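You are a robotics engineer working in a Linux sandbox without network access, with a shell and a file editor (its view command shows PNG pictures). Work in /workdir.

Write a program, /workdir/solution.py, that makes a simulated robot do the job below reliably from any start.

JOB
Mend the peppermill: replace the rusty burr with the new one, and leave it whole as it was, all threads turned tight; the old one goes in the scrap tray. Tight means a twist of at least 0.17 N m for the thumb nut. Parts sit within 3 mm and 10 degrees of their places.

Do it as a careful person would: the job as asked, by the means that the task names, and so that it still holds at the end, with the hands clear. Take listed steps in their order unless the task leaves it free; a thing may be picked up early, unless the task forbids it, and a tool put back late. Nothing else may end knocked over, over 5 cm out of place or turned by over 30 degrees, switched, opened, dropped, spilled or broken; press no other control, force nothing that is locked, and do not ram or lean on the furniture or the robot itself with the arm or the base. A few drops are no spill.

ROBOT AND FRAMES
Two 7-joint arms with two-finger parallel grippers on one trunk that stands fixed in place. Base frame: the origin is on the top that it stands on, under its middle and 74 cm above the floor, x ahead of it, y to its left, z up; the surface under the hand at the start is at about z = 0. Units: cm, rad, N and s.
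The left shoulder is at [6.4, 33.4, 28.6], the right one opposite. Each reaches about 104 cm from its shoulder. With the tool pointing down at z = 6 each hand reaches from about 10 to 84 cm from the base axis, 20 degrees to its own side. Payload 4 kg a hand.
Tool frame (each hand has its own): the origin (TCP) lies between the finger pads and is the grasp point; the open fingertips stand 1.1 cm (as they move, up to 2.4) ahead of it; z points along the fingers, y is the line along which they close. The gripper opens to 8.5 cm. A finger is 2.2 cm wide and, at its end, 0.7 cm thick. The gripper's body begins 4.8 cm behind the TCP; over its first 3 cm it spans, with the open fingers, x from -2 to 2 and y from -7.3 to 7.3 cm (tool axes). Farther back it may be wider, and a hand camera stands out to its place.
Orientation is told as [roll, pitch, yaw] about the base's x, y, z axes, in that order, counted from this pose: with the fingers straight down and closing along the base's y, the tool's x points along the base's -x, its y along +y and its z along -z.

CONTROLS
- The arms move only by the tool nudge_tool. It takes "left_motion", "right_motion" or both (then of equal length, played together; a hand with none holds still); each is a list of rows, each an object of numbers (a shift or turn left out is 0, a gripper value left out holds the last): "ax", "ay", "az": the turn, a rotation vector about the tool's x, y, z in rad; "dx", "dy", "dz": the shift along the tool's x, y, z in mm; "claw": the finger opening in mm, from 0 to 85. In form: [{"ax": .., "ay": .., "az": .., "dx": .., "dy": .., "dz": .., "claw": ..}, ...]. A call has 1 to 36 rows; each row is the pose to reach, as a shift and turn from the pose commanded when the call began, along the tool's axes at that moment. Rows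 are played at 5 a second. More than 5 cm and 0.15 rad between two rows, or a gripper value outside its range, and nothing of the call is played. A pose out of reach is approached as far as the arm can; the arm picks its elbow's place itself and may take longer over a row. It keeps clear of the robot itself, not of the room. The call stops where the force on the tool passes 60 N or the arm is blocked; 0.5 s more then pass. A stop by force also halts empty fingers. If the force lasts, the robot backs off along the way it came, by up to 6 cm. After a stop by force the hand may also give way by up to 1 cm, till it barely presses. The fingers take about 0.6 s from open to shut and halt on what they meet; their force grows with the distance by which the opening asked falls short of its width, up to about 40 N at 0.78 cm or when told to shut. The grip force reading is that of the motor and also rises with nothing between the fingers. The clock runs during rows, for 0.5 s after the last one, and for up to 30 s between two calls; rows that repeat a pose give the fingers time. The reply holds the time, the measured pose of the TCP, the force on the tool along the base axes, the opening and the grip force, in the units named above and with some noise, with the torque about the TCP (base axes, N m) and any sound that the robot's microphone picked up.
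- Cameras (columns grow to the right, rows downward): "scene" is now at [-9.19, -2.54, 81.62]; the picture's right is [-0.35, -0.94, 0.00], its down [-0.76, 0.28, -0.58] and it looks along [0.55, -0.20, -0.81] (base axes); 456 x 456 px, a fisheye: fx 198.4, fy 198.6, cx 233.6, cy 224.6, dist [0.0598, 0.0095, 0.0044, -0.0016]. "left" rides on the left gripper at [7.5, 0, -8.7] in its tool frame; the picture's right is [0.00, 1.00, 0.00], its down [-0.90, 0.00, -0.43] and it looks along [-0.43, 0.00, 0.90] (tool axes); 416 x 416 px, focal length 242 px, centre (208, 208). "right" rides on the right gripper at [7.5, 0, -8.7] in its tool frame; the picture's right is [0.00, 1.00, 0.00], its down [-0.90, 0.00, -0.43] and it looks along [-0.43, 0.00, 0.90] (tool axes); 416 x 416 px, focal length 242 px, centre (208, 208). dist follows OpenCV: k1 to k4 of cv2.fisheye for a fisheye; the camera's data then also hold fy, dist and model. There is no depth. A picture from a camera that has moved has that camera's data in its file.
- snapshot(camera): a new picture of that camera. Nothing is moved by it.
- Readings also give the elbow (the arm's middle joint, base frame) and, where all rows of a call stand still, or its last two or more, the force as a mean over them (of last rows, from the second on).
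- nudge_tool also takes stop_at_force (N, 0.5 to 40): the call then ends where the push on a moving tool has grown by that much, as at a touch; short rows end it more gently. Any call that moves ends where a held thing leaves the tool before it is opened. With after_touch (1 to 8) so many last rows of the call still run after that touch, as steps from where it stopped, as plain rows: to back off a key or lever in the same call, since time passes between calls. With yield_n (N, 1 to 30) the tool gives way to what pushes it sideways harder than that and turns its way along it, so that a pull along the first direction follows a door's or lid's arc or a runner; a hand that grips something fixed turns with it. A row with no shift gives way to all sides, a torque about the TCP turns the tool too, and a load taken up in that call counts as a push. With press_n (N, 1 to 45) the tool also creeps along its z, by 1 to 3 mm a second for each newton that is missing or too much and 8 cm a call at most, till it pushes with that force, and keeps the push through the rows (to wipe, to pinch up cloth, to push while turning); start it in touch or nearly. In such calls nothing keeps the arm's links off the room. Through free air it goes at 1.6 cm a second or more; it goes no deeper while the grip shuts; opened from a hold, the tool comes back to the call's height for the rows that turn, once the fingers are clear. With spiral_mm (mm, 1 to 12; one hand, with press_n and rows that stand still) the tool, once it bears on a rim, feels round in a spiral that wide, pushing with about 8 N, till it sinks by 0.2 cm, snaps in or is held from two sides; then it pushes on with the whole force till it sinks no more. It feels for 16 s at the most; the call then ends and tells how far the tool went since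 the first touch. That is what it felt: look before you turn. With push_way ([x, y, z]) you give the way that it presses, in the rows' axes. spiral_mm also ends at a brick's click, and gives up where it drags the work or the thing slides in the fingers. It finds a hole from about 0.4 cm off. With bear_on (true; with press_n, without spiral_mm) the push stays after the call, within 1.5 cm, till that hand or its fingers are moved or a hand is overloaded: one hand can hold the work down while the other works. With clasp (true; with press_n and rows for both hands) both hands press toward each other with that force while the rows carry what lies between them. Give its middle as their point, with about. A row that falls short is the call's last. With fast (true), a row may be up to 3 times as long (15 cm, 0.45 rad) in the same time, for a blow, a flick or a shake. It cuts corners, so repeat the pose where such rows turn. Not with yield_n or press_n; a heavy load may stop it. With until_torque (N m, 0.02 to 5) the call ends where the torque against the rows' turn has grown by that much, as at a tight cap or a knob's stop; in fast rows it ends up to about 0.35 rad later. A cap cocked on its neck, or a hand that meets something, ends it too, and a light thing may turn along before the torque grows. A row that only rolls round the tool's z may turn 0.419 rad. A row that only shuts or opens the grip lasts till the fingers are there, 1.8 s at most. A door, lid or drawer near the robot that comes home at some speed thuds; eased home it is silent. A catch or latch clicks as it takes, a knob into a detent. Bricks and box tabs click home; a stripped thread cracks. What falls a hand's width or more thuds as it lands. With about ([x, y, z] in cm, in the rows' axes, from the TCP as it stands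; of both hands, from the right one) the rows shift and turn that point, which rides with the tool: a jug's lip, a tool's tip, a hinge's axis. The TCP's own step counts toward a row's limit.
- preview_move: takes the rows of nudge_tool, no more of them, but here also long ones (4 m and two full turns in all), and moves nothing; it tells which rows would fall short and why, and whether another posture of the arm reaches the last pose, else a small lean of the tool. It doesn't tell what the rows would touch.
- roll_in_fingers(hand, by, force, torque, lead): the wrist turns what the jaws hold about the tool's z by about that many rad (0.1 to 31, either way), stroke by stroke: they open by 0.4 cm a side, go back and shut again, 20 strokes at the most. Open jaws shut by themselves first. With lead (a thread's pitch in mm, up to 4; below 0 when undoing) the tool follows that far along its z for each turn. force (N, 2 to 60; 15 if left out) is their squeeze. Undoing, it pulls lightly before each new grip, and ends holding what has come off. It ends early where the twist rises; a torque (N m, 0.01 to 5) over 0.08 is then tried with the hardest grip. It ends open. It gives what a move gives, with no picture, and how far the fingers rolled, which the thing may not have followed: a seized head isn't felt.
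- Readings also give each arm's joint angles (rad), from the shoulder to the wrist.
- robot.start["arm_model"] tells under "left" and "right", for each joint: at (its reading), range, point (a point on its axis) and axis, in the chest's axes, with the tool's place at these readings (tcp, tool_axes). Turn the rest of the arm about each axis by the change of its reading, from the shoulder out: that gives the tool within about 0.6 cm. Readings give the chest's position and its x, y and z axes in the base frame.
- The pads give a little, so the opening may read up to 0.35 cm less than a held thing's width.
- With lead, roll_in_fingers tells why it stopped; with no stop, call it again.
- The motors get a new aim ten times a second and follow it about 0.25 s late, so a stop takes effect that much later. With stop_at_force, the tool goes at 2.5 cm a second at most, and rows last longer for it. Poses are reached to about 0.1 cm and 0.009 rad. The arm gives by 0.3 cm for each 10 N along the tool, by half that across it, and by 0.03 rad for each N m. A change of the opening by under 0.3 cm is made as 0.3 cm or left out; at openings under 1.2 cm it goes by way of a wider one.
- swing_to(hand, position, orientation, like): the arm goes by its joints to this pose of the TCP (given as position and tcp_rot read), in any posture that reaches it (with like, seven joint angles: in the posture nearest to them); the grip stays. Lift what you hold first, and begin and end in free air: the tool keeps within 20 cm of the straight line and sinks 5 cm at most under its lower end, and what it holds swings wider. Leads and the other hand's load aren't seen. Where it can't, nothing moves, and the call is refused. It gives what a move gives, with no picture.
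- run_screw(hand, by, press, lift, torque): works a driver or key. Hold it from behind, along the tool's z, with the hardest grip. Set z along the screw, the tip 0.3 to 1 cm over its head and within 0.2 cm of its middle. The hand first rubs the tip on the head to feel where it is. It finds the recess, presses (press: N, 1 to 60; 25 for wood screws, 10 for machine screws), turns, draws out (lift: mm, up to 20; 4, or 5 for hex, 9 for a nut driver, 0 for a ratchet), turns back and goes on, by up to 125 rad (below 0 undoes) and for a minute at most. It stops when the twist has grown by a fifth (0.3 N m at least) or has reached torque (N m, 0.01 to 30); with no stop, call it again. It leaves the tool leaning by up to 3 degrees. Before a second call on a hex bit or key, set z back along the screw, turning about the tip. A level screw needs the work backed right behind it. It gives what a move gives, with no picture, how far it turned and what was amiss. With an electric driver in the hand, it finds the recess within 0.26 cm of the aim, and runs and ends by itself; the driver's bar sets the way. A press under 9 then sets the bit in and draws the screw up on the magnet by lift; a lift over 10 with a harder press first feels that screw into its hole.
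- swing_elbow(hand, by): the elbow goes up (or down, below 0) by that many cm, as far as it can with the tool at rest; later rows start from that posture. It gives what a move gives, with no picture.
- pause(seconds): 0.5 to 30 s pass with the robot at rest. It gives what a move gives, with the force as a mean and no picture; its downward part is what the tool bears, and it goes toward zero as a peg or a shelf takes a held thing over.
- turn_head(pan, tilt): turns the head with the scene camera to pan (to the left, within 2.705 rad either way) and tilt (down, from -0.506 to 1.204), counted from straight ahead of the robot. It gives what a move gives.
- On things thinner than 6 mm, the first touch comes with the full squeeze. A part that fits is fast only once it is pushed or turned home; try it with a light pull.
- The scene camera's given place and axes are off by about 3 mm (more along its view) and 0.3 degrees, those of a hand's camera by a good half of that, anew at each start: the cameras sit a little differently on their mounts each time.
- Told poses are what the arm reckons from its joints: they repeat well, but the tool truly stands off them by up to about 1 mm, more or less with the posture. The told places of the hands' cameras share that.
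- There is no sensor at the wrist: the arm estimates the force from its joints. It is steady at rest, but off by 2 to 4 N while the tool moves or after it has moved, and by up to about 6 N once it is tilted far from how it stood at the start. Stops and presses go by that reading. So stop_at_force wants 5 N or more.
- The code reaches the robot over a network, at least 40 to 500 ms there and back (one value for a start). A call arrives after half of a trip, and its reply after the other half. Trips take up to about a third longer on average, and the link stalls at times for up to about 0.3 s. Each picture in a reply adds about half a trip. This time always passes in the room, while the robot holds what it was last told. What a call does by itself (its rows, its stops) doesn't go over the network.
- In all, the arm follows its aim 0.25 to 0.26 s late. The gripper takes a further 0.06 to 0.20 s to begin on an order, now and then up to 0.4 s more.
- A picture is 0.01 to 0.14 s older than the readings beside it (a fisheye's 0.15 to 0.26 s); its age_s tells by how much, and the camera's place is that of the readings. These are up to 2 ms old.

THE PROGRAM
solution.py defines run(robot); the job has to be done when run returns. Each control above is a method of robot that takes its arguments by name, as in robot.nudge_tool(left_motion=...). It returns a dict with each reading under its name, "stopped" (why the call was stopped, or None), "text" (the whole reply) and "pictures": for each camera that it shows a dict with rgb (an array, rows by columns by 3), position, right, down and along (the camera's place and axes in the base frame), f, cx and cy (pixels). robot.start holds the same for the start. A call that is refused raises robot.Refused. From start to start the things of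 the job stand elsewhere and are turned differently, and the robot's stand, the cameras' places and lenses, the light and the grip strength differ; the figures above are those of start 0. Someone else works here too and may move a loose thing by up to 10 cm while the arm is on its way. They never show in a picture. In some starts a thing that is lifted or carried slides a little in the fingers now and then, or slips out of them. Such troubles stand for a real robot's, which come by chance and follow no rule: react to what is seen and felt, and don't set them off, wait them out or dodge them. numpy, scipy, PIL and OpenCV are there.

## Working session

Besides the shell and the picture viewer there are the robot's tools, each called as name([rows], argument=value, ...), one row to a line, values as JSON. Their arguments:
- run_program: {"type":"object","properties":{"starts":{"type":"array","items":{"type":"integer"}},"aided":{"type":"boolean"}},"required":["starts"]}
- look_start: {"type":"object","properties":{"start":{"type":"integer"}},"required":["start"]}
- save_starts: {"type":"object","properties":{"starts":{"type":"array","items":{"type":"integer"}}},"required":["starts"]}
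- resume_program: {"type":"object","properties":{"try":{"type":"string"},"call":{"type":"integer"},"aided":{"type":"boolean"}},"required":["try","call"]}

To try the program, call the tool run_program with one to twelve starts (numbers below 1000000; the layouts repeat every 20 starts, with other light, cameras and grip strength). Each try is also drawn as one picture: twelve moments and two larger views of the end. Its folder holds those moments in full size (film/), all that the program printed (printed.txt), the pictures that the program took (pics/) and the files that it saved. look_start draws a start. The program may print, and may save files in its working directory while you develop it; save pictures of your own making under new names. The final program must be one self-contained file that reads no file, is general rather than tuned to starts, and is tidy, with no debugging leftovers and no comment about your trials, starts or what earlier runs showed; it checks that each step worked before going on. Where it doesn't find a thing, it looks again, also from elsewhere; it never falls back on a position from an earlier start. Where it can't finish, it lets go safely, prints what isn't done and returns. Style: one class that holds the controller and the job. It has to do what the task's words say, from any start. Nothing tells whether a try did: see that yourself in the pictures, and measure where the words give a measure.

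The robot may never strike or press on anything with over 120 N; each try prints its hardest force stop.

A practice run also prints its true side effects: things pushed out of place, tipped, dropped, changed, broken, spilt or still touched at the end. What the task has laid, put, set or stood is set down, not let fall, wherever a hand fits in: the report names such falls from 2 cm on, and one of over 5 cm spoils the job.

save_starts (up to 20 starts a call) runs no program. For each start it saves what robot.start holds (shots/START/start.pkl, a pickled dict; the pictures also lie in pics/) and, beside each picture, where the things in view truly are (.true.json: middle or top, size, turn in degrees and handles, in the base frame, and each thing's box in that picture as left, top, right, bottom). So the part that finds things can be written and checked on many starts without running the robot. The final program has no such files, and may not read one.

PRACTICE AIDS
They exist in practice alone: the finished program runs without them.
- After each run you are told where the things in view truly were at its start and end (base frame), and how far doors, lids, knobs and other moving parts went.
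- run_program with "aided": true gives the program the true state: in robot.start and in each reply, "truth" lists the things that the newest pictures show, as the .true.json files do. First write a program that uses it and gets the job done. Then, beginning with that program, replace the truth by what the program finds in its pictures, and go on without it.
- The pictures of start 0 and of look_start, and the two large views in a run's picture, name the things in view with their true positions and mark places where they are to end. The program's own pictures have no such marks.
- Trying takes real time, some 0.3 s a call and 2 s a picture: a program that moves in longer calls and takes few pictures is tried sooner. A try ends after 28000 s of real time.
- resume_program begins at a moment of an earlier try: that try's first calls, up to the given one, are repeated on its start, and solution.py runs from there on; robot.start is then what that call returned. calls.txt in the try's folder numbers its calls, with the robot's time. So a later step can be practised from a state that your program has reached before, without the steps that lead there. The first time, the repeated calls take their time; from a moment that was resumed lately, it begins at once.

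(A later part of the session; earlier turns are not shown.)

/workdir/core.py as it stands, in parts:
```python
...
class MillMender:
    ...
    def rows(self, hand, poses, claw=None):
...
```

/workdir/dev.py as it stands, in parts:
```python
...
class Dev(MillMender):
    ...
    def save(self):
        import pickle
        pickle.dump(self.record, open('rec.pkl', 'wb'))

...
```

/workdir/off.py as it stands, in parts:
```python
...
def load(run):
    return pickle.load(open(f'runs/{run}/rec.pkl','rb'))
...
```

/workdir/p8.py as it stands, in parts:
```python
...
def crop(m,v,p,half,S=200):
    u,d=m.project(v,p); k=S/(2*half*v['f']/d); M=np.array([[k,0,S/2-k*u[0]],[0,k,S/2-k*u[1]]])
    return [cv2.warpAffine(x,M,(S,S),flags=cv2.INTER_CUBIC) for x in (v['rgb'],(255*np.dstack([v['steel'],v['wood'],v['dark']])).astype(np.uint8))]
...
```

run_program(starts=[5001,5003,5007,5008,5010,5012,5014,5015,5016,5017,5018,5019])

```text
start 5001: the program ran to its end; ended at 701 s after 337 calls; force stops 0; side effects: none; picture: runs/067_start5001/film.png
truly, at the start (base frame, cm): new burr middle [45.1, 45.1, 1.4], turned -71.0 degrees; mill barrel middle [55.0, 36.0, 12.0], turned 180.0 degrees; domed cover middle [55.0, 36.0, 16.9], turned 180.0 degrees; mill crank middle [51.3, 36.0, 20.4], turned 180.0 degrees; thumb nut middle [55.0, 36.0, 20.8], turned -180.0 degrees; mill scrap top [32.2, 34.6, 0.4], turned -34.0 degrees; leaflet middle [29.0, 10.9, 13.3], turned 0.0 degrees; white pizza box right lid wing middle [44.2, -10.4, 0.2], turned to 0.0 degrees (shut 90.0, open 0.0); meat pide middle [19.5, -7.5, 2.1], turned 2.0 degrees; spinach pide middle [19.5, -15.0, 2.1], turned -2.0 degrees; white pizza box right back ear middle [56.1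, -9.5, 0.2], turned to 0.0 degrees (shut 90.0, open 0.0); white pizza box lid flap middle [33.4, -21.0, 0.2], turned to 0.0 degrees (shut 90.0, open 0.0); white pizza box lid middle [44.5, -21.0, 0.2], turned to 0.0 degrees (shut 90.0, open 0.0); baking board middle [19.5, -15.0, 0.6], turned 0.0 degrees; scrap tray middle [32.2, 34.6, 1.1], turned -34.0 degrees; cheese pide middle [19.5, -22.5, 2.1], turned 3.0 degrees
truly, at the end (base frame, cm): mill barrel middle [55.1, 36.1, 12.0], turned -180.0 degrees; domed cover middle [55.1, 36.1, 16.9], turned -179.0 degrees; mill crank middle [51.3, 36.1, 20.3], turned 179.0 degrees; thumb nut middle [55.0, 36.0, 20.8], turned 146.0 degrees; rusty burr middle [31.9, 34.7, 1.8], turned -179.0 degrees; mill scrap top [32.2, 34.6, 0.4], turned -34.0 degrees; scrap tray middle [32.2, 34.6, 1.1], turned -34.0 degrees
truly, parts that move: white pizza box right lid wing turns from 90 (shut) to 0 (open) degrees: 0 at the start, 0 to 0 on the way, 0 at the end; white pizza box right back ear turns from 90 (shut) to 0 (open) degrees: 0 at the start, 0 to 0 on the way, 0 at the end; white pizza box lid flap turns from 90 (shut) to 0 (open) degrees: 0 at the start, 0 to 0 on the way, 0 at the end; white pizza box lid turns from 90 (shut) to 0 (open) degrees: 0 at the start, 0 to 0 on the way, 0 at the end; white pizza box back wall turns from 90 (shut) to 0 (open) degrees: -0 at the start, -0 to -0 on the way, -0 at the end; white pizza box left lid wing turns from 90 (shut) to 0 (open) degrees: 0 at the start, 0 to 0 on the way, 0 at the end; white pizza box left back ear turns from 90 (shut) to 0 (open) degrees: 0 at the start, 0 to 0 on the way, 0 at the end; white pizza box left side turns from 90 (shut) to 0 (open) degrees: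 0 at the start, 0 to 0 on the way, 0 at the end
The mill has its new burr and is tight again; the rusty burr is in the scrap tray.

start 5003: the program ran to its end; ended at 587 s after 322 calls; force stops 0; side effects: none; picture: runs/067_start5003/film.png
truly, at the start (base frame, cm): new burr middle [23.4, 41.1, 1.4], turned -25.0 degrees; mill barrel middle [55.0, 36.0, 12.0], turned -180.0 degrees; domed cover middle [55.0, 36.0, 16.9], turned -180.0 degrees; mill crank middle [51.3, 36.0, 20.4], turned -180.0 degrees; thumb nut middle [55.0, 36.0, 20.8], turned -180.0 degrees; mill scrap top [37.0, 35.8, 0.4], turned -58.0 degrees; leaflet middle [29.0, 10.9, 13.3], turned 0.0 degrees
truly, at the end (base frame, cm): mill barrel middle [55.0, 36.0, 12.0], turned -179.0 degrees; domed cover middle [55.0, 35.9, 16.9], turned -178.0 degrees; mill crank middle [51.3, 36.0, 20.3], turned 179.0 degrees; thumb nut middle [55.0, 36.0, 20.8], turned -174.0 degrees; rusty burr middle [36.8, 35.8, 1.8], turned 158.0 degrees; mill scrap top [37.0, 35.8, 0.4], turned -58.0 degrees; scrap tray middle [37.0, 35.8, 1.1], turned -58.0 degrees
truly, parts that move: white pizza box right lid wing turns from 90 (shut) to 0 (open) degrees: 0 at the start, 0 to 0 on the way, 0 at the end; white pizza box lid turns from 90 (shut) to 0 (open) degrees: 0 at the start, 0 to 0 on the way, 0 at the end; white pizza box right back ear turns from 90 (shut) to 0 (open) degrees: 0 at the start, 0 to 0 on the way, 0 at the end; white pizza box lid flap turns from 90 (shut) to 0 (open) degrees: 0 at the start, 0 to 0 on the way, 0 at the end; white pizza box back wall turns from 90 (shut) to 0 (open) degrees: -0 at the start, -0 to -0 on the way, -0 at the end; white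 pizza box left lid wing turns from 90 (shut) to 0 (open) degrees: 0 at the start, 0 to 0 on the way, 0 at the end; white pizza box left back ear turns from 90 (shut) to 0 (open) degrees: 0 at the start, 0 to 0 on the way, 0 at the end; white pizza box left side turns from 90 (shut) to 0 (open) degrees: 0 at the start, 0 to 0 on the way, 0 at the end
The mill has its new burr and is tight again; the rusty burr is in the scrap tray.

start 5007: the program ran to its end; ended at 604 s after 325 calls; force stops 0; side effects: none; picture: runs/067_start5007/film.png
truly, at the start (base frame, cm): new burr middle [12.7, -7.5, 1.4], turned 166.0 degrees; mill barrel middle [14.0, 5.0, 12.0], turned -90.0 degrees; domed cover middle [14.0, 5.0, 16.9], turned -90.0 degrees; mill crank middle [14.0, 1.3, 20.4], turned -90.0 degrees; thumb nut middle [14.0, 5.0, 20.8], turned -90.0 degrees; mill scrap top [5.6, -18.4, 0.4], turned 85.0 degrees; leaflet middle [35.6, 31.0, 13.3], turned -101.0 degrees; leaflet middle [39.1, -21.0, 13.3], turned 90.0 degrees; pepper mill base middle [14.0, 5.0, 10.3], turned -90.0 degrees
truly, at the end (base frame, cm): new burr middle [14.0, 5.0, 10.1], turned -158.0 degrees; mill barrel middle [14.0, 5.0, 12.0], turned -90.0 degrees; domed cover middle [14.0, 5.0, 16.9], turned -89.0 degrees; mill crank middle [13.9, 1.4, 20.3], turned -92.0 degrees; thumb nut middle [14.0, 5.0, 20.8], turned -146.0 degrees; rusty burr middle [6.6, -18.0, 1.8], turned -157.0 degrees; mill scrap top [5.6, -18.4, 0.4], turned 85.0 degrees; leaflet middle [35.6, 31.0, 13.3], turned -101.0 degrees; leaflet middle [39.1, -21.0, 13.3], turned 90.0 degrees
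truly, parts that move: white pizza box right side turns from 90 (shut) to 0 (open) degrees: 0 at the start, 0 to 0 on the way, 0 at the end; white pizza box right front ear turns from 90 (shut) to 0 (open) degrees: -0 at the start, -0 to -0 on the way, -0 at the end; white pizza box right back ear turns from 90 (shut) to 0 (open) degrees: 0 at the start, 0 to 0 on the way, 0 at the end; white pizza box front wall turns from 90 (shut) to 0 (open) degrees: -0 at the start, -0 to -0 on the way, -0 at the end; white pizza box wall top turns from 90 (shut) to 0 (open) degrees: -0 at the start, -0 to -0 on the way, -0 at the end; white pizza box inner wall turns from 90 (shut) to 0 (open) degrees: 0 at the start, 0 to 0 on the way, 0 at the end
The mill has its new burr and is tight again; the rusty burr is in the scrap tray.

start 5008: the program ran to its end; ended at 597 s after 320 calls; force stops 0; side effects: none; picture: runs/067_start5008/film.png
truly, at the start (base frame, cm): new burr middle [71.0, -25.4, 1.4], turned -71.0 degrees; mill barrel middle [55.0, -16.0, 12.0], turned 0.0 degrees; domed cover middle [55.0, -16.0, 16.9], turned 0.0 degrees; mill crank middle [58.7, -16.0, 20.4], turned 0.0 degrees; thumb nut middle [55.0, -16.0, 20.8], turned 0.0 degrees; mill scrap top [85.5, -20.6, 0.4], turned 35.0 degrees; leaflet middle [35.4, 10.4, 13.3], turned -1.0 degrees; pepper mill base middle [55.0, -16.0, 10.3], turned 0.0 degrees
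truly, at the end (base frame, cm): mill barrel middle [55.0, -15.9, 12.0], turned -2.0 degrees; domed cover middle [55.1, -16.0, 16.9], turned 1.0 degrees; mill crank middle [58.7, -16.0, 20.3], turned -1.0 degrees; mill scrap top [85.5, -20.6, 0.4], turned 35.0 degrees; white pizza box left front ear middle [29.6, 52.5, 0.2], turned to -0.0 degrees (shut 90.0, open 0.0); white pizza box front wall middle [29.8, 41.0, 0.2], turned to -0.0 degrees (shut 90.0, open 0.0); white pizza box wall top middle [27.0, 41.0, 0.2], turned to -0.0 degrees (shut 90.0, open 0.0); white pizza box inner wall middle [24.3, 41.0, 0.2], turned to 0.0 degrees (shut 90.0, open 0.0); white pizza box left side middle [41.8, 52.6, 0.2], turned to 0.0 degrees (shut 90.0, open 0.0); white pizza box middle [41.8, 41.0, 0.2], turned -90.0 degrees; white pizza box right front ear middle [29.6, 29.4, 0.2], turned to -0.0 degrees (shut 90.0, open 0.0)
truly, parts that move: white pizza box right side turns from 90 (shut) to 0 (open) degrees: 0 at the start, 0 to 0 on the way, 0 at the end; white pizza box right back ear turns from 90 (shut) to 0 (open) degrees: 0 at the start, 0 to 0 on the way, 0 at the end; white pizza box right front ear turns from 90 (shut) to 0 (open) degrees: -0 at the start, -0 to -0 on the way, -0 at the end; white pizza box back wall turns from 90 (shut) to 0 (open) degrees: -0 at the start, -0 to -0 on the way, -0 at the end; white pizza box right lid wing turns from 90 (shut) to 0 (open) degrees: 0 at the start, 0 to 0 on the way, 0 at the end; white pizza box lid turns from 90 (shut) to 0 (open) degrees: 0 at the start, 0 to 0 on the way, 0 at the end; white pizza box left back ear turns from 90 (shut) to 0 (open) degrees: 0 at the start, 0 to 0 on the way, 0 at the end; white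 pizza box front wall turns from 90 (shut) to 0 (open) degrees: -0 at the start, -0 to -0 on the way, -0 at the end
The mill has its new burr and is tight again; the rusty burr is in the scrap tray.

start 5010: the program ran to its end; ended at 654 s after 315 calls; force stops 0; side effects: none; picture: runs/067_start5010/film.png
truly, at the start (base frame, cm): new burr middle [33.9, 32.2, 1.4], turned 92.0 degrees; mill barrel middle [55.0, 36.0, 12.0], turned -180.0 degrees; domed cover middle [55.0, 36.0, 16.9], turned -180.0 degrees; mill crank middle [51.3, 36.0, 20.4], turned -180.0 degrees; thumb nut middle [55.0, 36.0, 20.8], turned -180.0 degrees; mill scrap top [36.0, 43.0, 0.4], turned -111.0 degrees; leaflet middle [29.0, 10.9, 13.3], turned 0.0 degrees; scrap tray middle [36.0, 43.0, 1.1], turned -111.0 degrees; pepper mill base middle [55.0, 36.0, 10.3], turned -180.0 degrees
truly, at the end (base frame, cm): mill barrel middle [55.0, 36.1, 12.0], turned 180.0 degrees; domed cover middle [55.0, 36.1, 16.9], turned 180.0 degrees; mill crank middle [51.3, 36.1, 20.3], turned 178.0 degrees; thumb nut middle [55.0, 36.0, 20.8], turned 144.0 degrees; rusty burr middle [35.6, 43.0, 1.8], turned 157.0 degrees; mill scrap top [36.0, 43.0, 0.4], turned -111.0 degrees; scrap tray middle [36.0, 43.0, 1.1], turned -111.0 degrees
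truly, parts that move: white pizza box right lid wing turns from 90 (shut) to 0 (open) degrees: 0 at the start, 0 to 0 on the way, 0 at the end; white pizza box lid turns from 90 (shut) to 0 (open) degrees: 0 at the start, 0 to 0 on the way, 0 at the end; white pizza box lid flap turns from 90 (shut) to 0 (open) degrees: 0 at the start, 0 to 0 on the way, 0 at the end; white pizza box right back ear turns from 90 (shut) to 0 (open) degrees: 0 at the start, 0 to 0 on the way, 0 at the end; white pizza box back wall turns from 90 (shut) to 0 (open) degrees: -0 at the start, -0 to -0 on the way, -0 at the end; white pizza box left lid wing turns from 90 (shut) to 0 (open) degrees: 0 at the start, 0 to 0 on the way, 0 at the end; white pizza box left back ear turns from 90 (shut) to 0 (open) degrees: 0 at the start, 0 to 0 on the way, 0 at the end; white pizza box left side turns from 90 (shut) to 0 (open) degrees: 0 at the start, 0 to 0 on the way, 0 at the end
The mill has its new burr and is tight again; the rusty burr is in the scrap tray.

start 5012: the program ran to its end; ended at 885 s after 448 calls; force stops 0; side effects: none; picture: runs/067_start5012/film.png
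truly, at the start (base frame, cm): new burr middle [37.9, 39.7, 1.4], turned 50.0 degrees; mill barrel middle [55.0, 36.0, 12.0], turned 180.0 degrees; domed cover middle [55.0, 36.0, 16.9], turned 180.0 degrees; mill crank middle [51.3, 36.0, 20.4], turned 180.0 degrees; thumb nut middle [55.0, 36.0, 20.8], turned -180.0 degrees; mill scrap top [34.6, 30.1, 0.4], turned 174.0 degrees; leaflet middle [29.0, 10.9, 13.3], turned 0.0 degrees; pepper mill base middle [55.0, 36.0, 10.3], turned 180.0 degrees; scrap tray middle [34.6, 30.1, 1.1], turned 174.0 degrees
truly, at the end (base frame, cm): mill barrel middle [55.2, 36.0, 12.0], turned -179.0 degrees; domed cover middle [55.1, 36.0, 16.9], turned 180.0 degrees; mill crank middle [51.4, 36.0, 20.3], turned 179.0 degrees; thumb nut middle [55.1, 36.0, 20.8], turned 106.0 degrees; rusty burr middle [34.4, 30.1, 1.8], turned 135.0 degrees; mill scrap top [34.6, 30.1, 0.4], turned 174.0 degrees; scrap tray middle [34.6, 30.1, 1.1], turned 174.0 degrees
truly, parts that move: white pizza box right lid wing turns from 90 (shut) to 0 (open) degrees: 0 at the start, 0 to 0 on the way, 0 at the end; white pizza box lid turns from 90 (shut) to 0 (open) degrees: 0 at the start, 0 to 0 on the way, 0 at the end; white pizza box lid flap turns from 90 (shut) to 0 (open) degrees: 0 at the start, 0 to 0 on the way, 0 at the end; white pizza box right back ear turns from 90 (shut) to 0 (open) degrees: 0 at the start, 0 to 0 on the way, 0 at the end; white pizza box back wall turns from 90 (shut) to 0 (open) degrees: -0 at the start, -0 to -0 on the way, -0 at the end; white pizza box left lid wing turns from 90 (shut) to 0 (open) degrees: 0 at the start, 0 to 0 on the way, 0 at the end; white pizza box left back ear turns from 90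 (shut) to 0 (open) degrees: 0 at the start, 0 to 0 on the way, 0 at the end; white pizza box left side turns from 90 (shut) to 0 (open) degrees: 0 at the start, 0 to 0 on the way, 0 at the end
The mill has its new burr and is tight again; the rusty burr is in the scrap tray.

start 5014: the program ran to its end; ended at 785 s after 329 calls; force stops 0; side effects: none; picture: runs/067_start5014/film.png
truly, at the start (base frame, cm): new burr middle [43.5, 47.1, 1.4], turned 11.0 degrees; mill barrel middle [55.0, 36.0, 12.0], turned -180.0 degrees; domed cover middle [55.0, 36.0, 16.9], turned -180.0 degrees; mill crank middle [51.3, 36.0, 20.4], turned -180.0 degrees; thumb nut middle [55.0, 36.0, 20.8], turned -180.0 degrees; mill scrap top [35.1, 35.6, 0.4], turned 143.0 degrees; leaflet middle [29.0, 10.9, 13.3], turned 0.0 degrees
truly, at the end (base frame, cm): mill barrel middle [54.8, 36.0, 12.0], turned 180.0 degrees; domed cover middle [54.9, 36.0, 16.9], turned -179.0 degrees; mill crank middle [51.2, 36.1, 20.3], turned 178.0 degrees; thumb nut middle [54.9, 36.0, 20.8], turned -159.0 degrees; rusty burr middle [34.9, 35.8, 1.8], turned -158.0 degrees; mill scrap top [35.1, 35.6, 0.4], turned 143.0 degrees; scrap tray middle [35.1, 35.6, 1.1], turned 143.0 degrees
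truly, parts that move: white pizza box right lid wing turns from 90 (shut) to 0 (open) degrees: 0 at the start, 0 to 0 on the way, 0 at the end; white pizza box lid turns from 90 (shut) to 0 (open) degrees: 0 at the start, 0 to 0 on the way, 0 at the end; white pizza box right back ear turns from 90 (shut) to 0 (open) degrees: 0 at the start, 0 to 0 on the way, 0 at the end; white pizza box lid flap turns from 90 (shut) to 0 (open) degrees: 0 at the start, 0 to 0 on the way, 0 at the end; white pizza box back wall turns from 90 (shut) to 0 (open) degrees: -0 at the start, -0 to -0 on the way, -0 at the end; white pizza box left lid wing turns from 90 (shut) to 0 (open) degrees: 0 at the start, 0 to 0 on the way, 0 at the end; white pizza box left back ear turns from 90 (shut) to 0 (open) degrees: 0 at the start, 0 to 0 on the way, 0 at the end; white pizza box left side turns from 90 (shut) to 0 (open) degrees: 0 at the start, 0 to 0 on the way, 0 at the end
The mill has its new burr and is tight again; the rusty burr is in the scrap tray.

start 5015: the program ran to its end; ended at 618 s after 341 calls; force stops 0; side effects: none; picture: runs/067_start5015/film.png
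truly, at the start (base frame, cm): new burr middle [42.3, 48.8, 1.4], turned 146.0 degrees; mill barrel middle [55.0, 36.0, 12.0], turned 180.0 degrees; domed cover middle [55.0, 36.0, 16.9], turned 180.0 degrees; mill crank middle [51.3, 36.0, 20.4], turned 180.0 degrees; thumb nut middle [55.0, 36.0, 20.8], turned -180.0 degrees; mill scrap top [23.8, 40.4, 0.4], turned 107.0 degrees; leaflet middle [29.0, 10.9, 13.3], turned 0.0 degrees; scrap tray middle [23.8, 40.4, 1.1], turned 107.0 degrees
truly, at the end (base frame, cm): mill barrel middle [55.1, 36.0, 12.0], turned -180.0 degrees; domed cover middle [55.1, 36.0, 16.9], turned -180.0 degrees; mill crank middle [51.3, 36.0, 20.3], turned 179.0 degrees; thumb nut middle [55.0, 36.0, 20.8], turned -149.0 degrees; rusty burr middle [23.4, 40.2, 1.8], turned 113.0 degrees; mill scrap top [23.8, 40.4, 0.4], turned 107.0 degrees; scrap tray middle [23.8, 40.4, 1.1], turned 107.0 degrees
truly, parts that move: white pizza box right lid wing turns from 90 (shut) to 0 (open) degrees: 0 at the start, 0 to 0 on the way, 0 at the end; white pizza box lid turns from 90 (shut) to 0 (open) degrees: 0 at the start, 0 to 0 on the way, 0 at the end; white pizza box lid flap turns from 90 (shut) to 0 (open) degrees: 0 at the start, 0 to 0 on the way, 0 at the end; white pizza box right back ear turns from 90 (shut) to 0 (open) degrees: 0 at the start, 0 to 0 on the way, 0 at the end; white pizza box back wall turns from 90 (shut) to 0 (open) degrees: -0 at the start, -0 to -0 on the way, -0 at the end; white pizza box left lid wing turns from 90 (shut) to 0 (open) degrees: 0 at the start, 0 to 0 on the way, 0 at the end; white pizza box left back ear turns from 90 (shut) to 0 (open) degrees: 0 at the start, 0 to 0 on the way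, 0 at the end; white pizza box left side turns from 90 (shut) to 0 (open) degrees: 0 at the start, 0 to 0 on the way, 0 at the end
The mill has its new burr and is tight again; the rusty burr is in the scrap tray.

start 5016: the program ran to its end; ended at 603 s after 318 calls; force stops 0; side effects: none; picture: runs/067_start5016/film.png
truly, at the start (base frame, cm): new burr middle [59.6, -16.3, 1.4], turned -178.0 degrees; mill barrel middle [50.0, -21.0, 12.0], turned 0.0 degrees; domed cover middle [50.0, -21.0, 16.9], turned 0.0 degrees; mill crank middle [53.7, -21.0, 20.4], turned 0.0 degrees; thumb nut middle [50.0, -21.0, 20.8], turned 0.0 degrees; mill scrap top [73.6, -19.4, 0.4], turned -8.0 degrees; leaflet middle [29.7, 4.6, 13.3], turned -12.0 degrees
truly, at the end (base frame, cm): mill barrel middle [50.0, -20.9, 12.0], turned 1.0 degrees; domed cover middle [50.0, -21.0, 16.9], turned 0.0 degrees; mill crank middle [53.7, -21.0, 20.3], turned -1.0 degrees; mill scrap top [73.8, -19.3, 0.4], turned -8.0 degrees; white pizza box left front ear middle [24.6, 47.5, 0.2], turned to -0.0 degrees (shut 90.0, open 0.0); white pizza box left side middle [36.8, 47.6, 0.2], turned to 0.0 degrees (shut 90.0, open 0.0); white pizza box front wall middle [24.8, 36.0, 0.2], turned to -0.0 degrees (shut 90.0, open 0.0); white pizza box middle [36.8, 36.0, 0.2], turned -90.0 degrees; white pizza box wall top middle [22.0, 36.0, 0.2], turned to -0.0 degrees (shut 90.0, open 0.0); white pizza box inner wall middle [19.3, 36.0, 0.2], turned to 0.0 degrees (shut 90.0, open 0.0); white pizza box left back ear middle [48.9, 47.5, 0.2], turned to 0.0 degrees (shut 90.0, open 0.0)
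truly, parts that move: white pizza box right back ear turns from 90 (shut) to 0 (open) degrees: 0 at the start, 0 to 0 on the way, 0 at the end; white pizza box right side turns from 90 (shut) to 0 (open) degrees: 0 at the start, 0 to 0 on the way, 0 at the end; white pizza box right lid wing turns from 90 (shut) to 0 (open) degrees: 0 at the start, 0 to 0 on the way, 0 at the end; white pizza box back wall turns from 90 (shut) to 0 (open) degrees: -0 at the start, -0 to -0 on the way, -0 at the end; white pizza box right front ear turns from 90 (shut) to 0 (open) degrees: -0 at the start, -0 to -0 on the way, -0 at the end; white pizza box lid turns from 90 (shut) to 0 (open) degrees: 0 at the start, 0 to 0 on the way, 0 at the end; white pizza box left back ear turns from 90 (shut) to 0 (open) degrees: 0 at the start, 0 to 0 on the way, 0 at the end; white pizza box left lid wing turns from 90 (shut) to 0 (open) degrees: 0 at the start, 0 to 0 on the way, 0 at the end
The mill has its new burr and is tight again; the rusty burr is in the scrap tray.

start 5017: the program ran to its end; ended at 632 s after 332 calls; force stops 0; side effects: none; picture: runs/067_start5017/film.png
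truly, at the start (base frame, cm): new burr middle [2.8, 10.2, 1.4], turned -61.0 degrees; mill barrel middle [14.0, 5.0, 12.0], turned -90.0 degrees; domed cover middle [14.0, 5.0, 16.9], turned -90.0 degrees; mill crank middle [14.0, 1.3, 20.4], turned -90.0 degrees; thumb nut middle [14.0, 5.0, 20.8], turned -90.0 degrees; mill scrap top [10.4, -13.0, 0.4], turned -175.0 degrees; leaflet middle [39.1, -21.0, 13.3], turned 90.0 degrees; leaflet middle [41.2, 36.4, 13.3], turned -94.0 degrees; white pizza box right lid wing middle [60.4, -5.8, 0.2], turned to 0.0 degrees (shut 90.0, open 0.0); white pizza box right back ear middle [59.5, 6.1, 0.2], turned to 0.0 degrees (shut 90.0, open 0.0); meat pide middle [57.5, -30.5, 2.1], turned 92.0 degrees; white pizza box lid middle [71.0, -5.5, 0.2], turned to 0.0 degrees (shut 90.0, open 0.0)
truly, at the end (base frame, cm): new burr middle [13.9, 5.0, 10.1], turned -46.0 degrees; mill barrel middle [13.9, 4.9, 12.0], turned -90.0 degrees; domed cover middle [13.9, 5.0, 16.9], turned -91.0 degrees; mill crank middle [13.9, 1.3, 20.3], turned -92.0 degrees; thumb nut middle [14.0, 5.0, 20.8], turned -173.0 degrees; rusty burr middle [10.0, -13.3, 1.8], turned -67.0 degrees; mill scrap top [10.4, -13.0, 0.4], turned -175.0 degrees; leaflet middle [41.2, 36.4, 13.3], turned -94.0 degrees; leaflet middle [39.1, -21.0, 13.3], turned 90.0 degrees
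truly, parts that move: white pizza box right lid wing turns from 90 (shut) to 0 (open) degrees: 0 at the start, 0 to 0 on the way, 0 at the end; white pizza box right back ear turns from 90 (shut) to 0 (open) degrees: 0 at the start, 0 to 0 on the way, 0 at the end; white pizza box lid turns from 90 (shut) to 0 (open) degrees: 0 at the start, 0 to 0 on the way, 0 at the end; white pizza box right front ear turns from 90 (shut) to 0 (open) degrees: -0 at the start, -0 to -0 on the way, -0 at the end; white pizza box right side turns from 90 (shut) to 0 (open) degrees: 0 at the start, 0 to 0 on the way, 0 at the end; white pizza box front wall turns from 90 (shut) to 0 (open) degrees: -0 at the start, -0 to -0 on the way, -0 at the end; white pizza box wall top turns from 90 (shut) to 0 (open) degrees: -0 at the start, -0 to -0 on the way, -0 at the end; white pizza box inner wall turns from 90 (shut) to 0 (open) degrees: 0 at the start, 0 to 0 on the way, 0 at the end
The mill has its new burr and is tight again; the rusty burr is in the scrap tray.

start 5018: the program ran to its end; ended at 735 s after 354 calls; force stops 0; side effects: none; picture: runs/067_start5018/film.png
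truly, at the start (base frame, cm): new burr middle [2.5, -21.7, 1.4], turned -130.0 degrees; mill barrel middle [14.0, 5.0, 12.0], turned -90.0 degrees; domed cover middle [14.0, 5.0, 16.9], turned -90.0 degrees; mill crank middle [14.0, 1.3, 20.4], turned -90.0 degrees; thumb nut middle [14.0, 5.0, 20.8], turned -90.0 degrees; mill scrap top [19.8, -9.6, 0.4], turned -50.0 degrees; leaflet middle [37.2, 25.5, 13.3], turned -74.0 degrees; leaflet middle [39.1, -21.0, 13.3], turned 90.0 degrees; pepper mill base middle [14.0, 5.0, 10.3], turned -90.0 degrees
truly, at the end (base frame, cm): new burr middle [14.0, 5.1, 10.1], turned -128.0 degrees; mill barrel middle [14.0, 5.1, 12.0], turned -89.0 degrees; domed cover middle [14.1, 5.1, 16.9], turned -89.0 degrees; mill crank middle [14.0, 1.4, 20.3], turned -91.0 degrees; thumb nut middle [14.0, 5.1, 20.8], turned -140.0 degrees; rusty burr middle [20.3, -9.4, 1.8], turned -180.0 degrees; mill scrap top [19.8, -9.6, 0.4], turned -50.0 degrees; leaflet middle [37.2, 25.5, 13.3], turned -74.0 degrees; leaflet middle [39.1, -21.0, 13.3], turned 90.0 degrees
truly, parts that move: white pizza box right back ear turns from 90 (shut) to 0 (open) degrees: 0 at the start, 0 to 0 on the way, 0 at the end; white pizza box front wall turns from 90 (shut) to 0 (open) degrees: -0 at the start, -0 to -0 on the way, -0 at the end; white pizza box wall top turns from 90 (shut) to 0 (open) degrees: -0 at the start, -0 to -0 on the way, -0 at the end; white pizza box inner wall turns from 90 (shut) to 0 (open) degrees: 0 at the start, 0 to 0 on the way, 0 at the end; white pizza box right front ear turns from 90 (shut) to 0 (open) degrees: -0 at the start, -0 to -0 on the way, -0 at the end; white pizza box right side turns from 90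 (shut) to 0 (open) degrees: 0 at the start, 0 to 0 on the way, 0 at the end; white pizza box right lid wing turns from 90 (shut) to 0 (open) degrees: 0 at the start, 0 to 0 on the way, 0 at the end
The mill has its new burr and is tight again; the rusty burr is in the scrap tray.

start 5019: the program ran to its end; ended at 687 s after 322 calls; force stops 0; side effects: none; picture: runs/067_start5019/film.png
truly, at the start (base frame, cm): new burr middle [71.8, -34.9, 1.4], turned -27.0 degrees; mill barrel middle [55.0, -16.0, 12.0], turned 0.0 degrees; domed cover middle [55.0, -16.0, 16.9], turned 0.0 degrees; mill crank middle [58.7, -16.0, 20.4], turned 0.0 degrees; thumb nut middle [55.0, -16.0, 20.8], turned 0.0 degrees; mill scrap top [74.1, -22.7, 0.4], turned -84.0 degrees; leaflet middle [32.8, 6.9, 13.3], turned -2.0 degrees; pepper mill base middle [55.0, -16.0, 10.3], turned 0.0 degrees
truly, at the end (base frame, cm): mill barrel middle [55.0, -15.9, 12.0], turned 1.0 degrees; domed cover middle [55.0, -15.9, 16.9], turned -2.0 degrees; mill crank middle [58.7, -16.0, 20.3], turned -1.0 degrees; rusty burr middle [74.1, -22.6, 1.8], turned -180.0 degrees; mill scrap top [74.1, -22.7, 0.4], turned -84.0 degrees; white pizza box left front ear middle [29.6, 52.6, 0.2], turned to -0.0 degrees (shut 90.0, open 0.0); white pizza box front wall middle [29.8, 41.0, 0.2], turned to -0.0 degrees (shut 90.0, open 0.0); white pizza box wall top middle [27.0, 41.0, 0.2], turned to -0.0 degrees (shut 90.0, open 0.0); white pizza box inner wall middle [24.3, 41.0, 0.2], turned to 0.0 degrees (shut 90.0, open 0.0); white pizza box left side middle [41.8, 52.6, 0.2], turned to 0.0 degrees (shut 90.0, open 0.0); white pizza box middle [41.8, 41.0,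 0.2], turned -90.0 degrees; white pizza box right front ear middle [29.6, 29.4, 0.2], turned to -0.0 degrees (shut 90.0, open 0.0)
truly, parts that move: white pizza box right back ear turns from 90 (shut) to 0 (open) degrees: 0 at the start, 0 to 0 on the way, 0 at the end; white pizza box right side turns from 90 (shut) to 0 (open) degrees: 0 at the start, 0 to 0 on the way, 0 at the end; white pizza box right front ear turns from 90 (shut) to 0 (open) degrees: -0 at the start, -0 to -0 on the way, -0 at the end; white pizza box right lid wing turns from 90 (shut) to 0 (open) degrees: 0 at the start, 0 to 0 on the way, 0 at the end; white pizza box back wall turns from 90 (shut) to 0 (open) degrees: -0 at the start, -0 to -0 on the way, -0 at the end; white pizza box lid turns from 90 (shut) to 0 (open) degrees: 0 at the start, 0 to 0 on the way, 0 at the end; white pizza box left back ear turns from 90 (shut) to 0 (open) degrees: 0 at the start, 0 to 0 on the way, 0 at the end; white pizza box front wall turns from 90 (shut) to 0 (open) degrees: -0 at the start, -0 to -0 on the way, -0 at the end
The mill has its new burr and is tight again; the rusty burr is in the scrap tray.
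```

```bash
cd /workdir; for r in runs/067_*; do echo $r pauses $(grep pause $r/calls.txt | awk '{print $2}' | tr '\n' ' ') previews $(grep -c preview $r/calls.txt) rolls $(grep -c roll_in $r/calls.txt); done; cat > endpics.py <<'EOF'
import glob,json,os,sys,numpy as np,math
from PIL import Image,ImageDraw
def poses(run):
    out=[]
    for f in sorted(glob.glob(f'runs/{run}/pics/*.json'),key=lambda f:int(os.path.basename(f).split('_')[0])):
        if 'true' in f or 'scene' in f: continue
        j=json.load(open(f)); R=np.array([j['right'],j['down'],j['along']]).T
        C=np.array([[0,1,0],[-0.9,0,-0.43],[-0.43,0,0.9]]).T; T=R@np.linalg.inv(C)
        out.append((f[:-5],np.array(j['position'])-T@[7.5,0,-8.7],math.atan2(-T[2,0],-T[2,2])))
    return out
if __name__=='__main__':
    W=330; rows=[]
    for run in sys.argv[1:]:
        P=poses(run)
        low=[i for i,p in enumerate(P) if p[2]>0.4 and 9<p[1][2]<10.6]
        burr=[i for i,p in enumerate(P) if p[2]>0.4 and p[1][2]>26.6]
        ims=[Image.open(P[i][0]+'.png').convert('RGB').resize((W,W)) for i in (low[0],burr[-1],-1)]
        film=Image.open(f'runs/{run}/film.png').convert('RGB'); ims.append(film.crop((120,600,520,1000)).resize((W,W)))
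        ImageDraw.Draw(ims[0]).text((4,4),run,fill='cyan'); rows.append(np.hstack(ims))
    Image.fromarray(np.vstack(rows)).save('m.png')
EOF
python3 endpics.py 067_start5008 067_start5016 067_start5019
```

```text
runs/067_start5001 pauses 454.3 previews 45 rolls 2
runs/067_start5003 pauses previews 40 rolls 2
runs/067_start5007 pauses previews 40 rolls 2
runs/067_start5008 pauses previews 40 rolls 2
runs/067_start5010 pauses previews 40 rolls 2
runs/067_start5012 pauses 249.0 362.4 490.6 549.6 657.6 previews 76 rolls 2
runs/067_start5014 pauses previews 40 rolls 2
runs/067_start5015 pauses 409.2 previews 44 rolls 2
runs/067_start5016 pauses previews 40 rolls 2
runs/067_start5017 pauses previews 40 rolls 2
runs/067_start5018 pauses previews 57 rolls 2
runs/067_start5019 pauses previews 42 rolls 2
```

View /workdir/m.png

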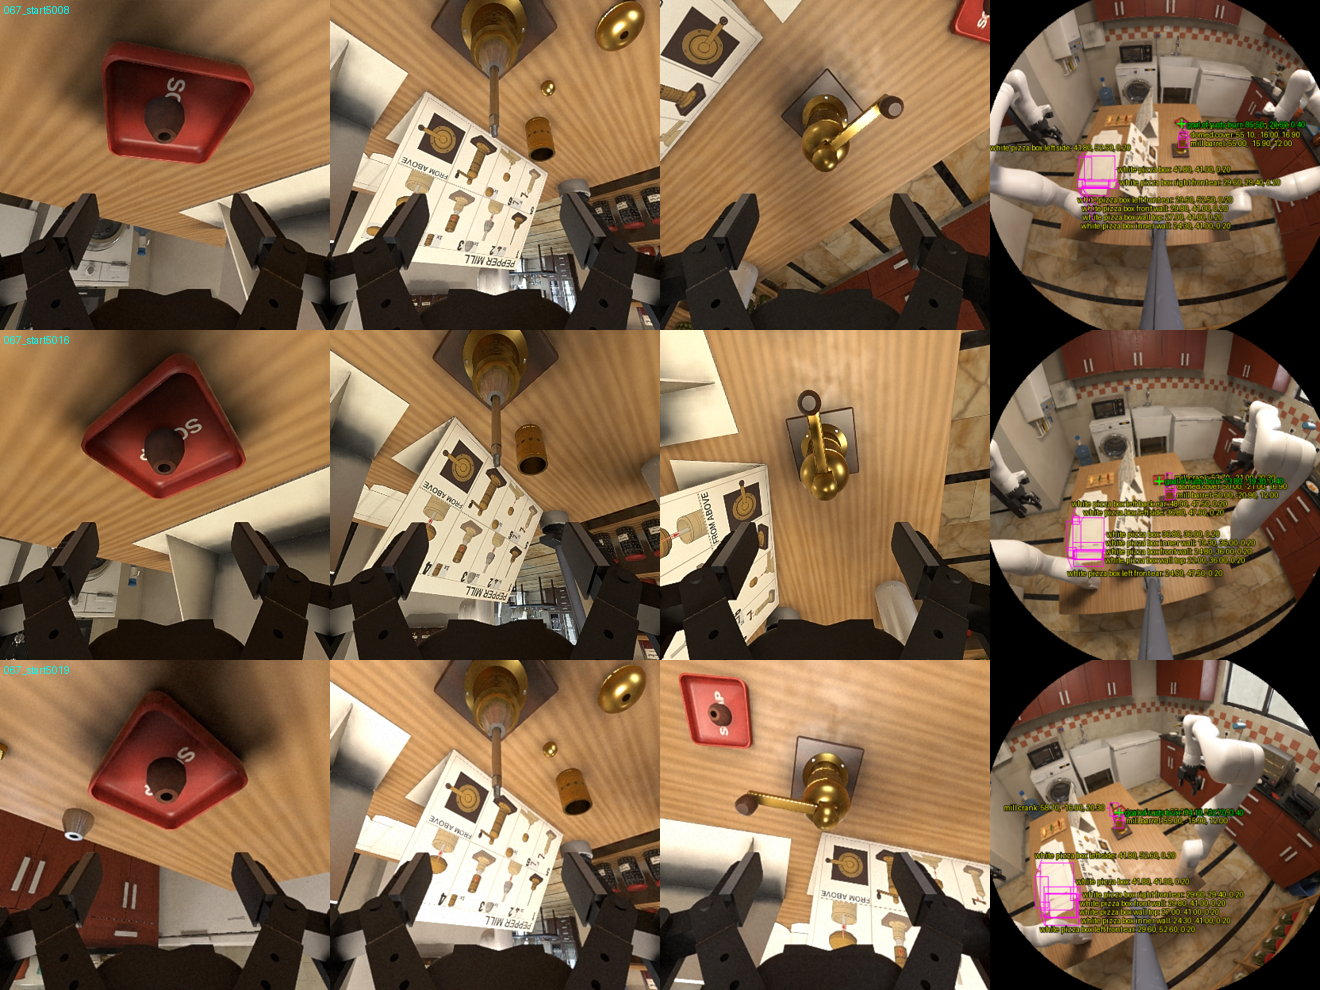

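```bash
cd /workdir && cat > srch.py <<'EOF'
import sys,re
from endpics import *
W=220; rows=[]
for run in sys.argv[1:]:
    P=poses(run); calls=[l.split() for l in open(f'runs/{run}/calls.txt')]
    n=0; snaps=[]; marks=[]
    for c in calls:
        if c[3]=='snapshot': n+=1
        if c[3]=='pause': marks.append((n+2,c[1]))
    for k,t in marks:
        ims=[]
        for i in range(k-3,k+3):
            im=Image.open(P[i][0]+'.png').convert('RGB').resize((W,W),Image.LANCZOS)
            ImageDraw.Draw(im).text((3,3),f'{run[-4:]} {t}s {"after" if i>=k else "before"}\n{np.round(P[i][1]).astype(int)}',fill='cyan'); ims.append(im)
        rows.append(np.hstack(ims))
Image.fromarray(np.vstack(rows)).save('m.png')
EOF
python3 srch.py 067_start5001 067_start5012 067_start5015
```

```text
(no output)
```

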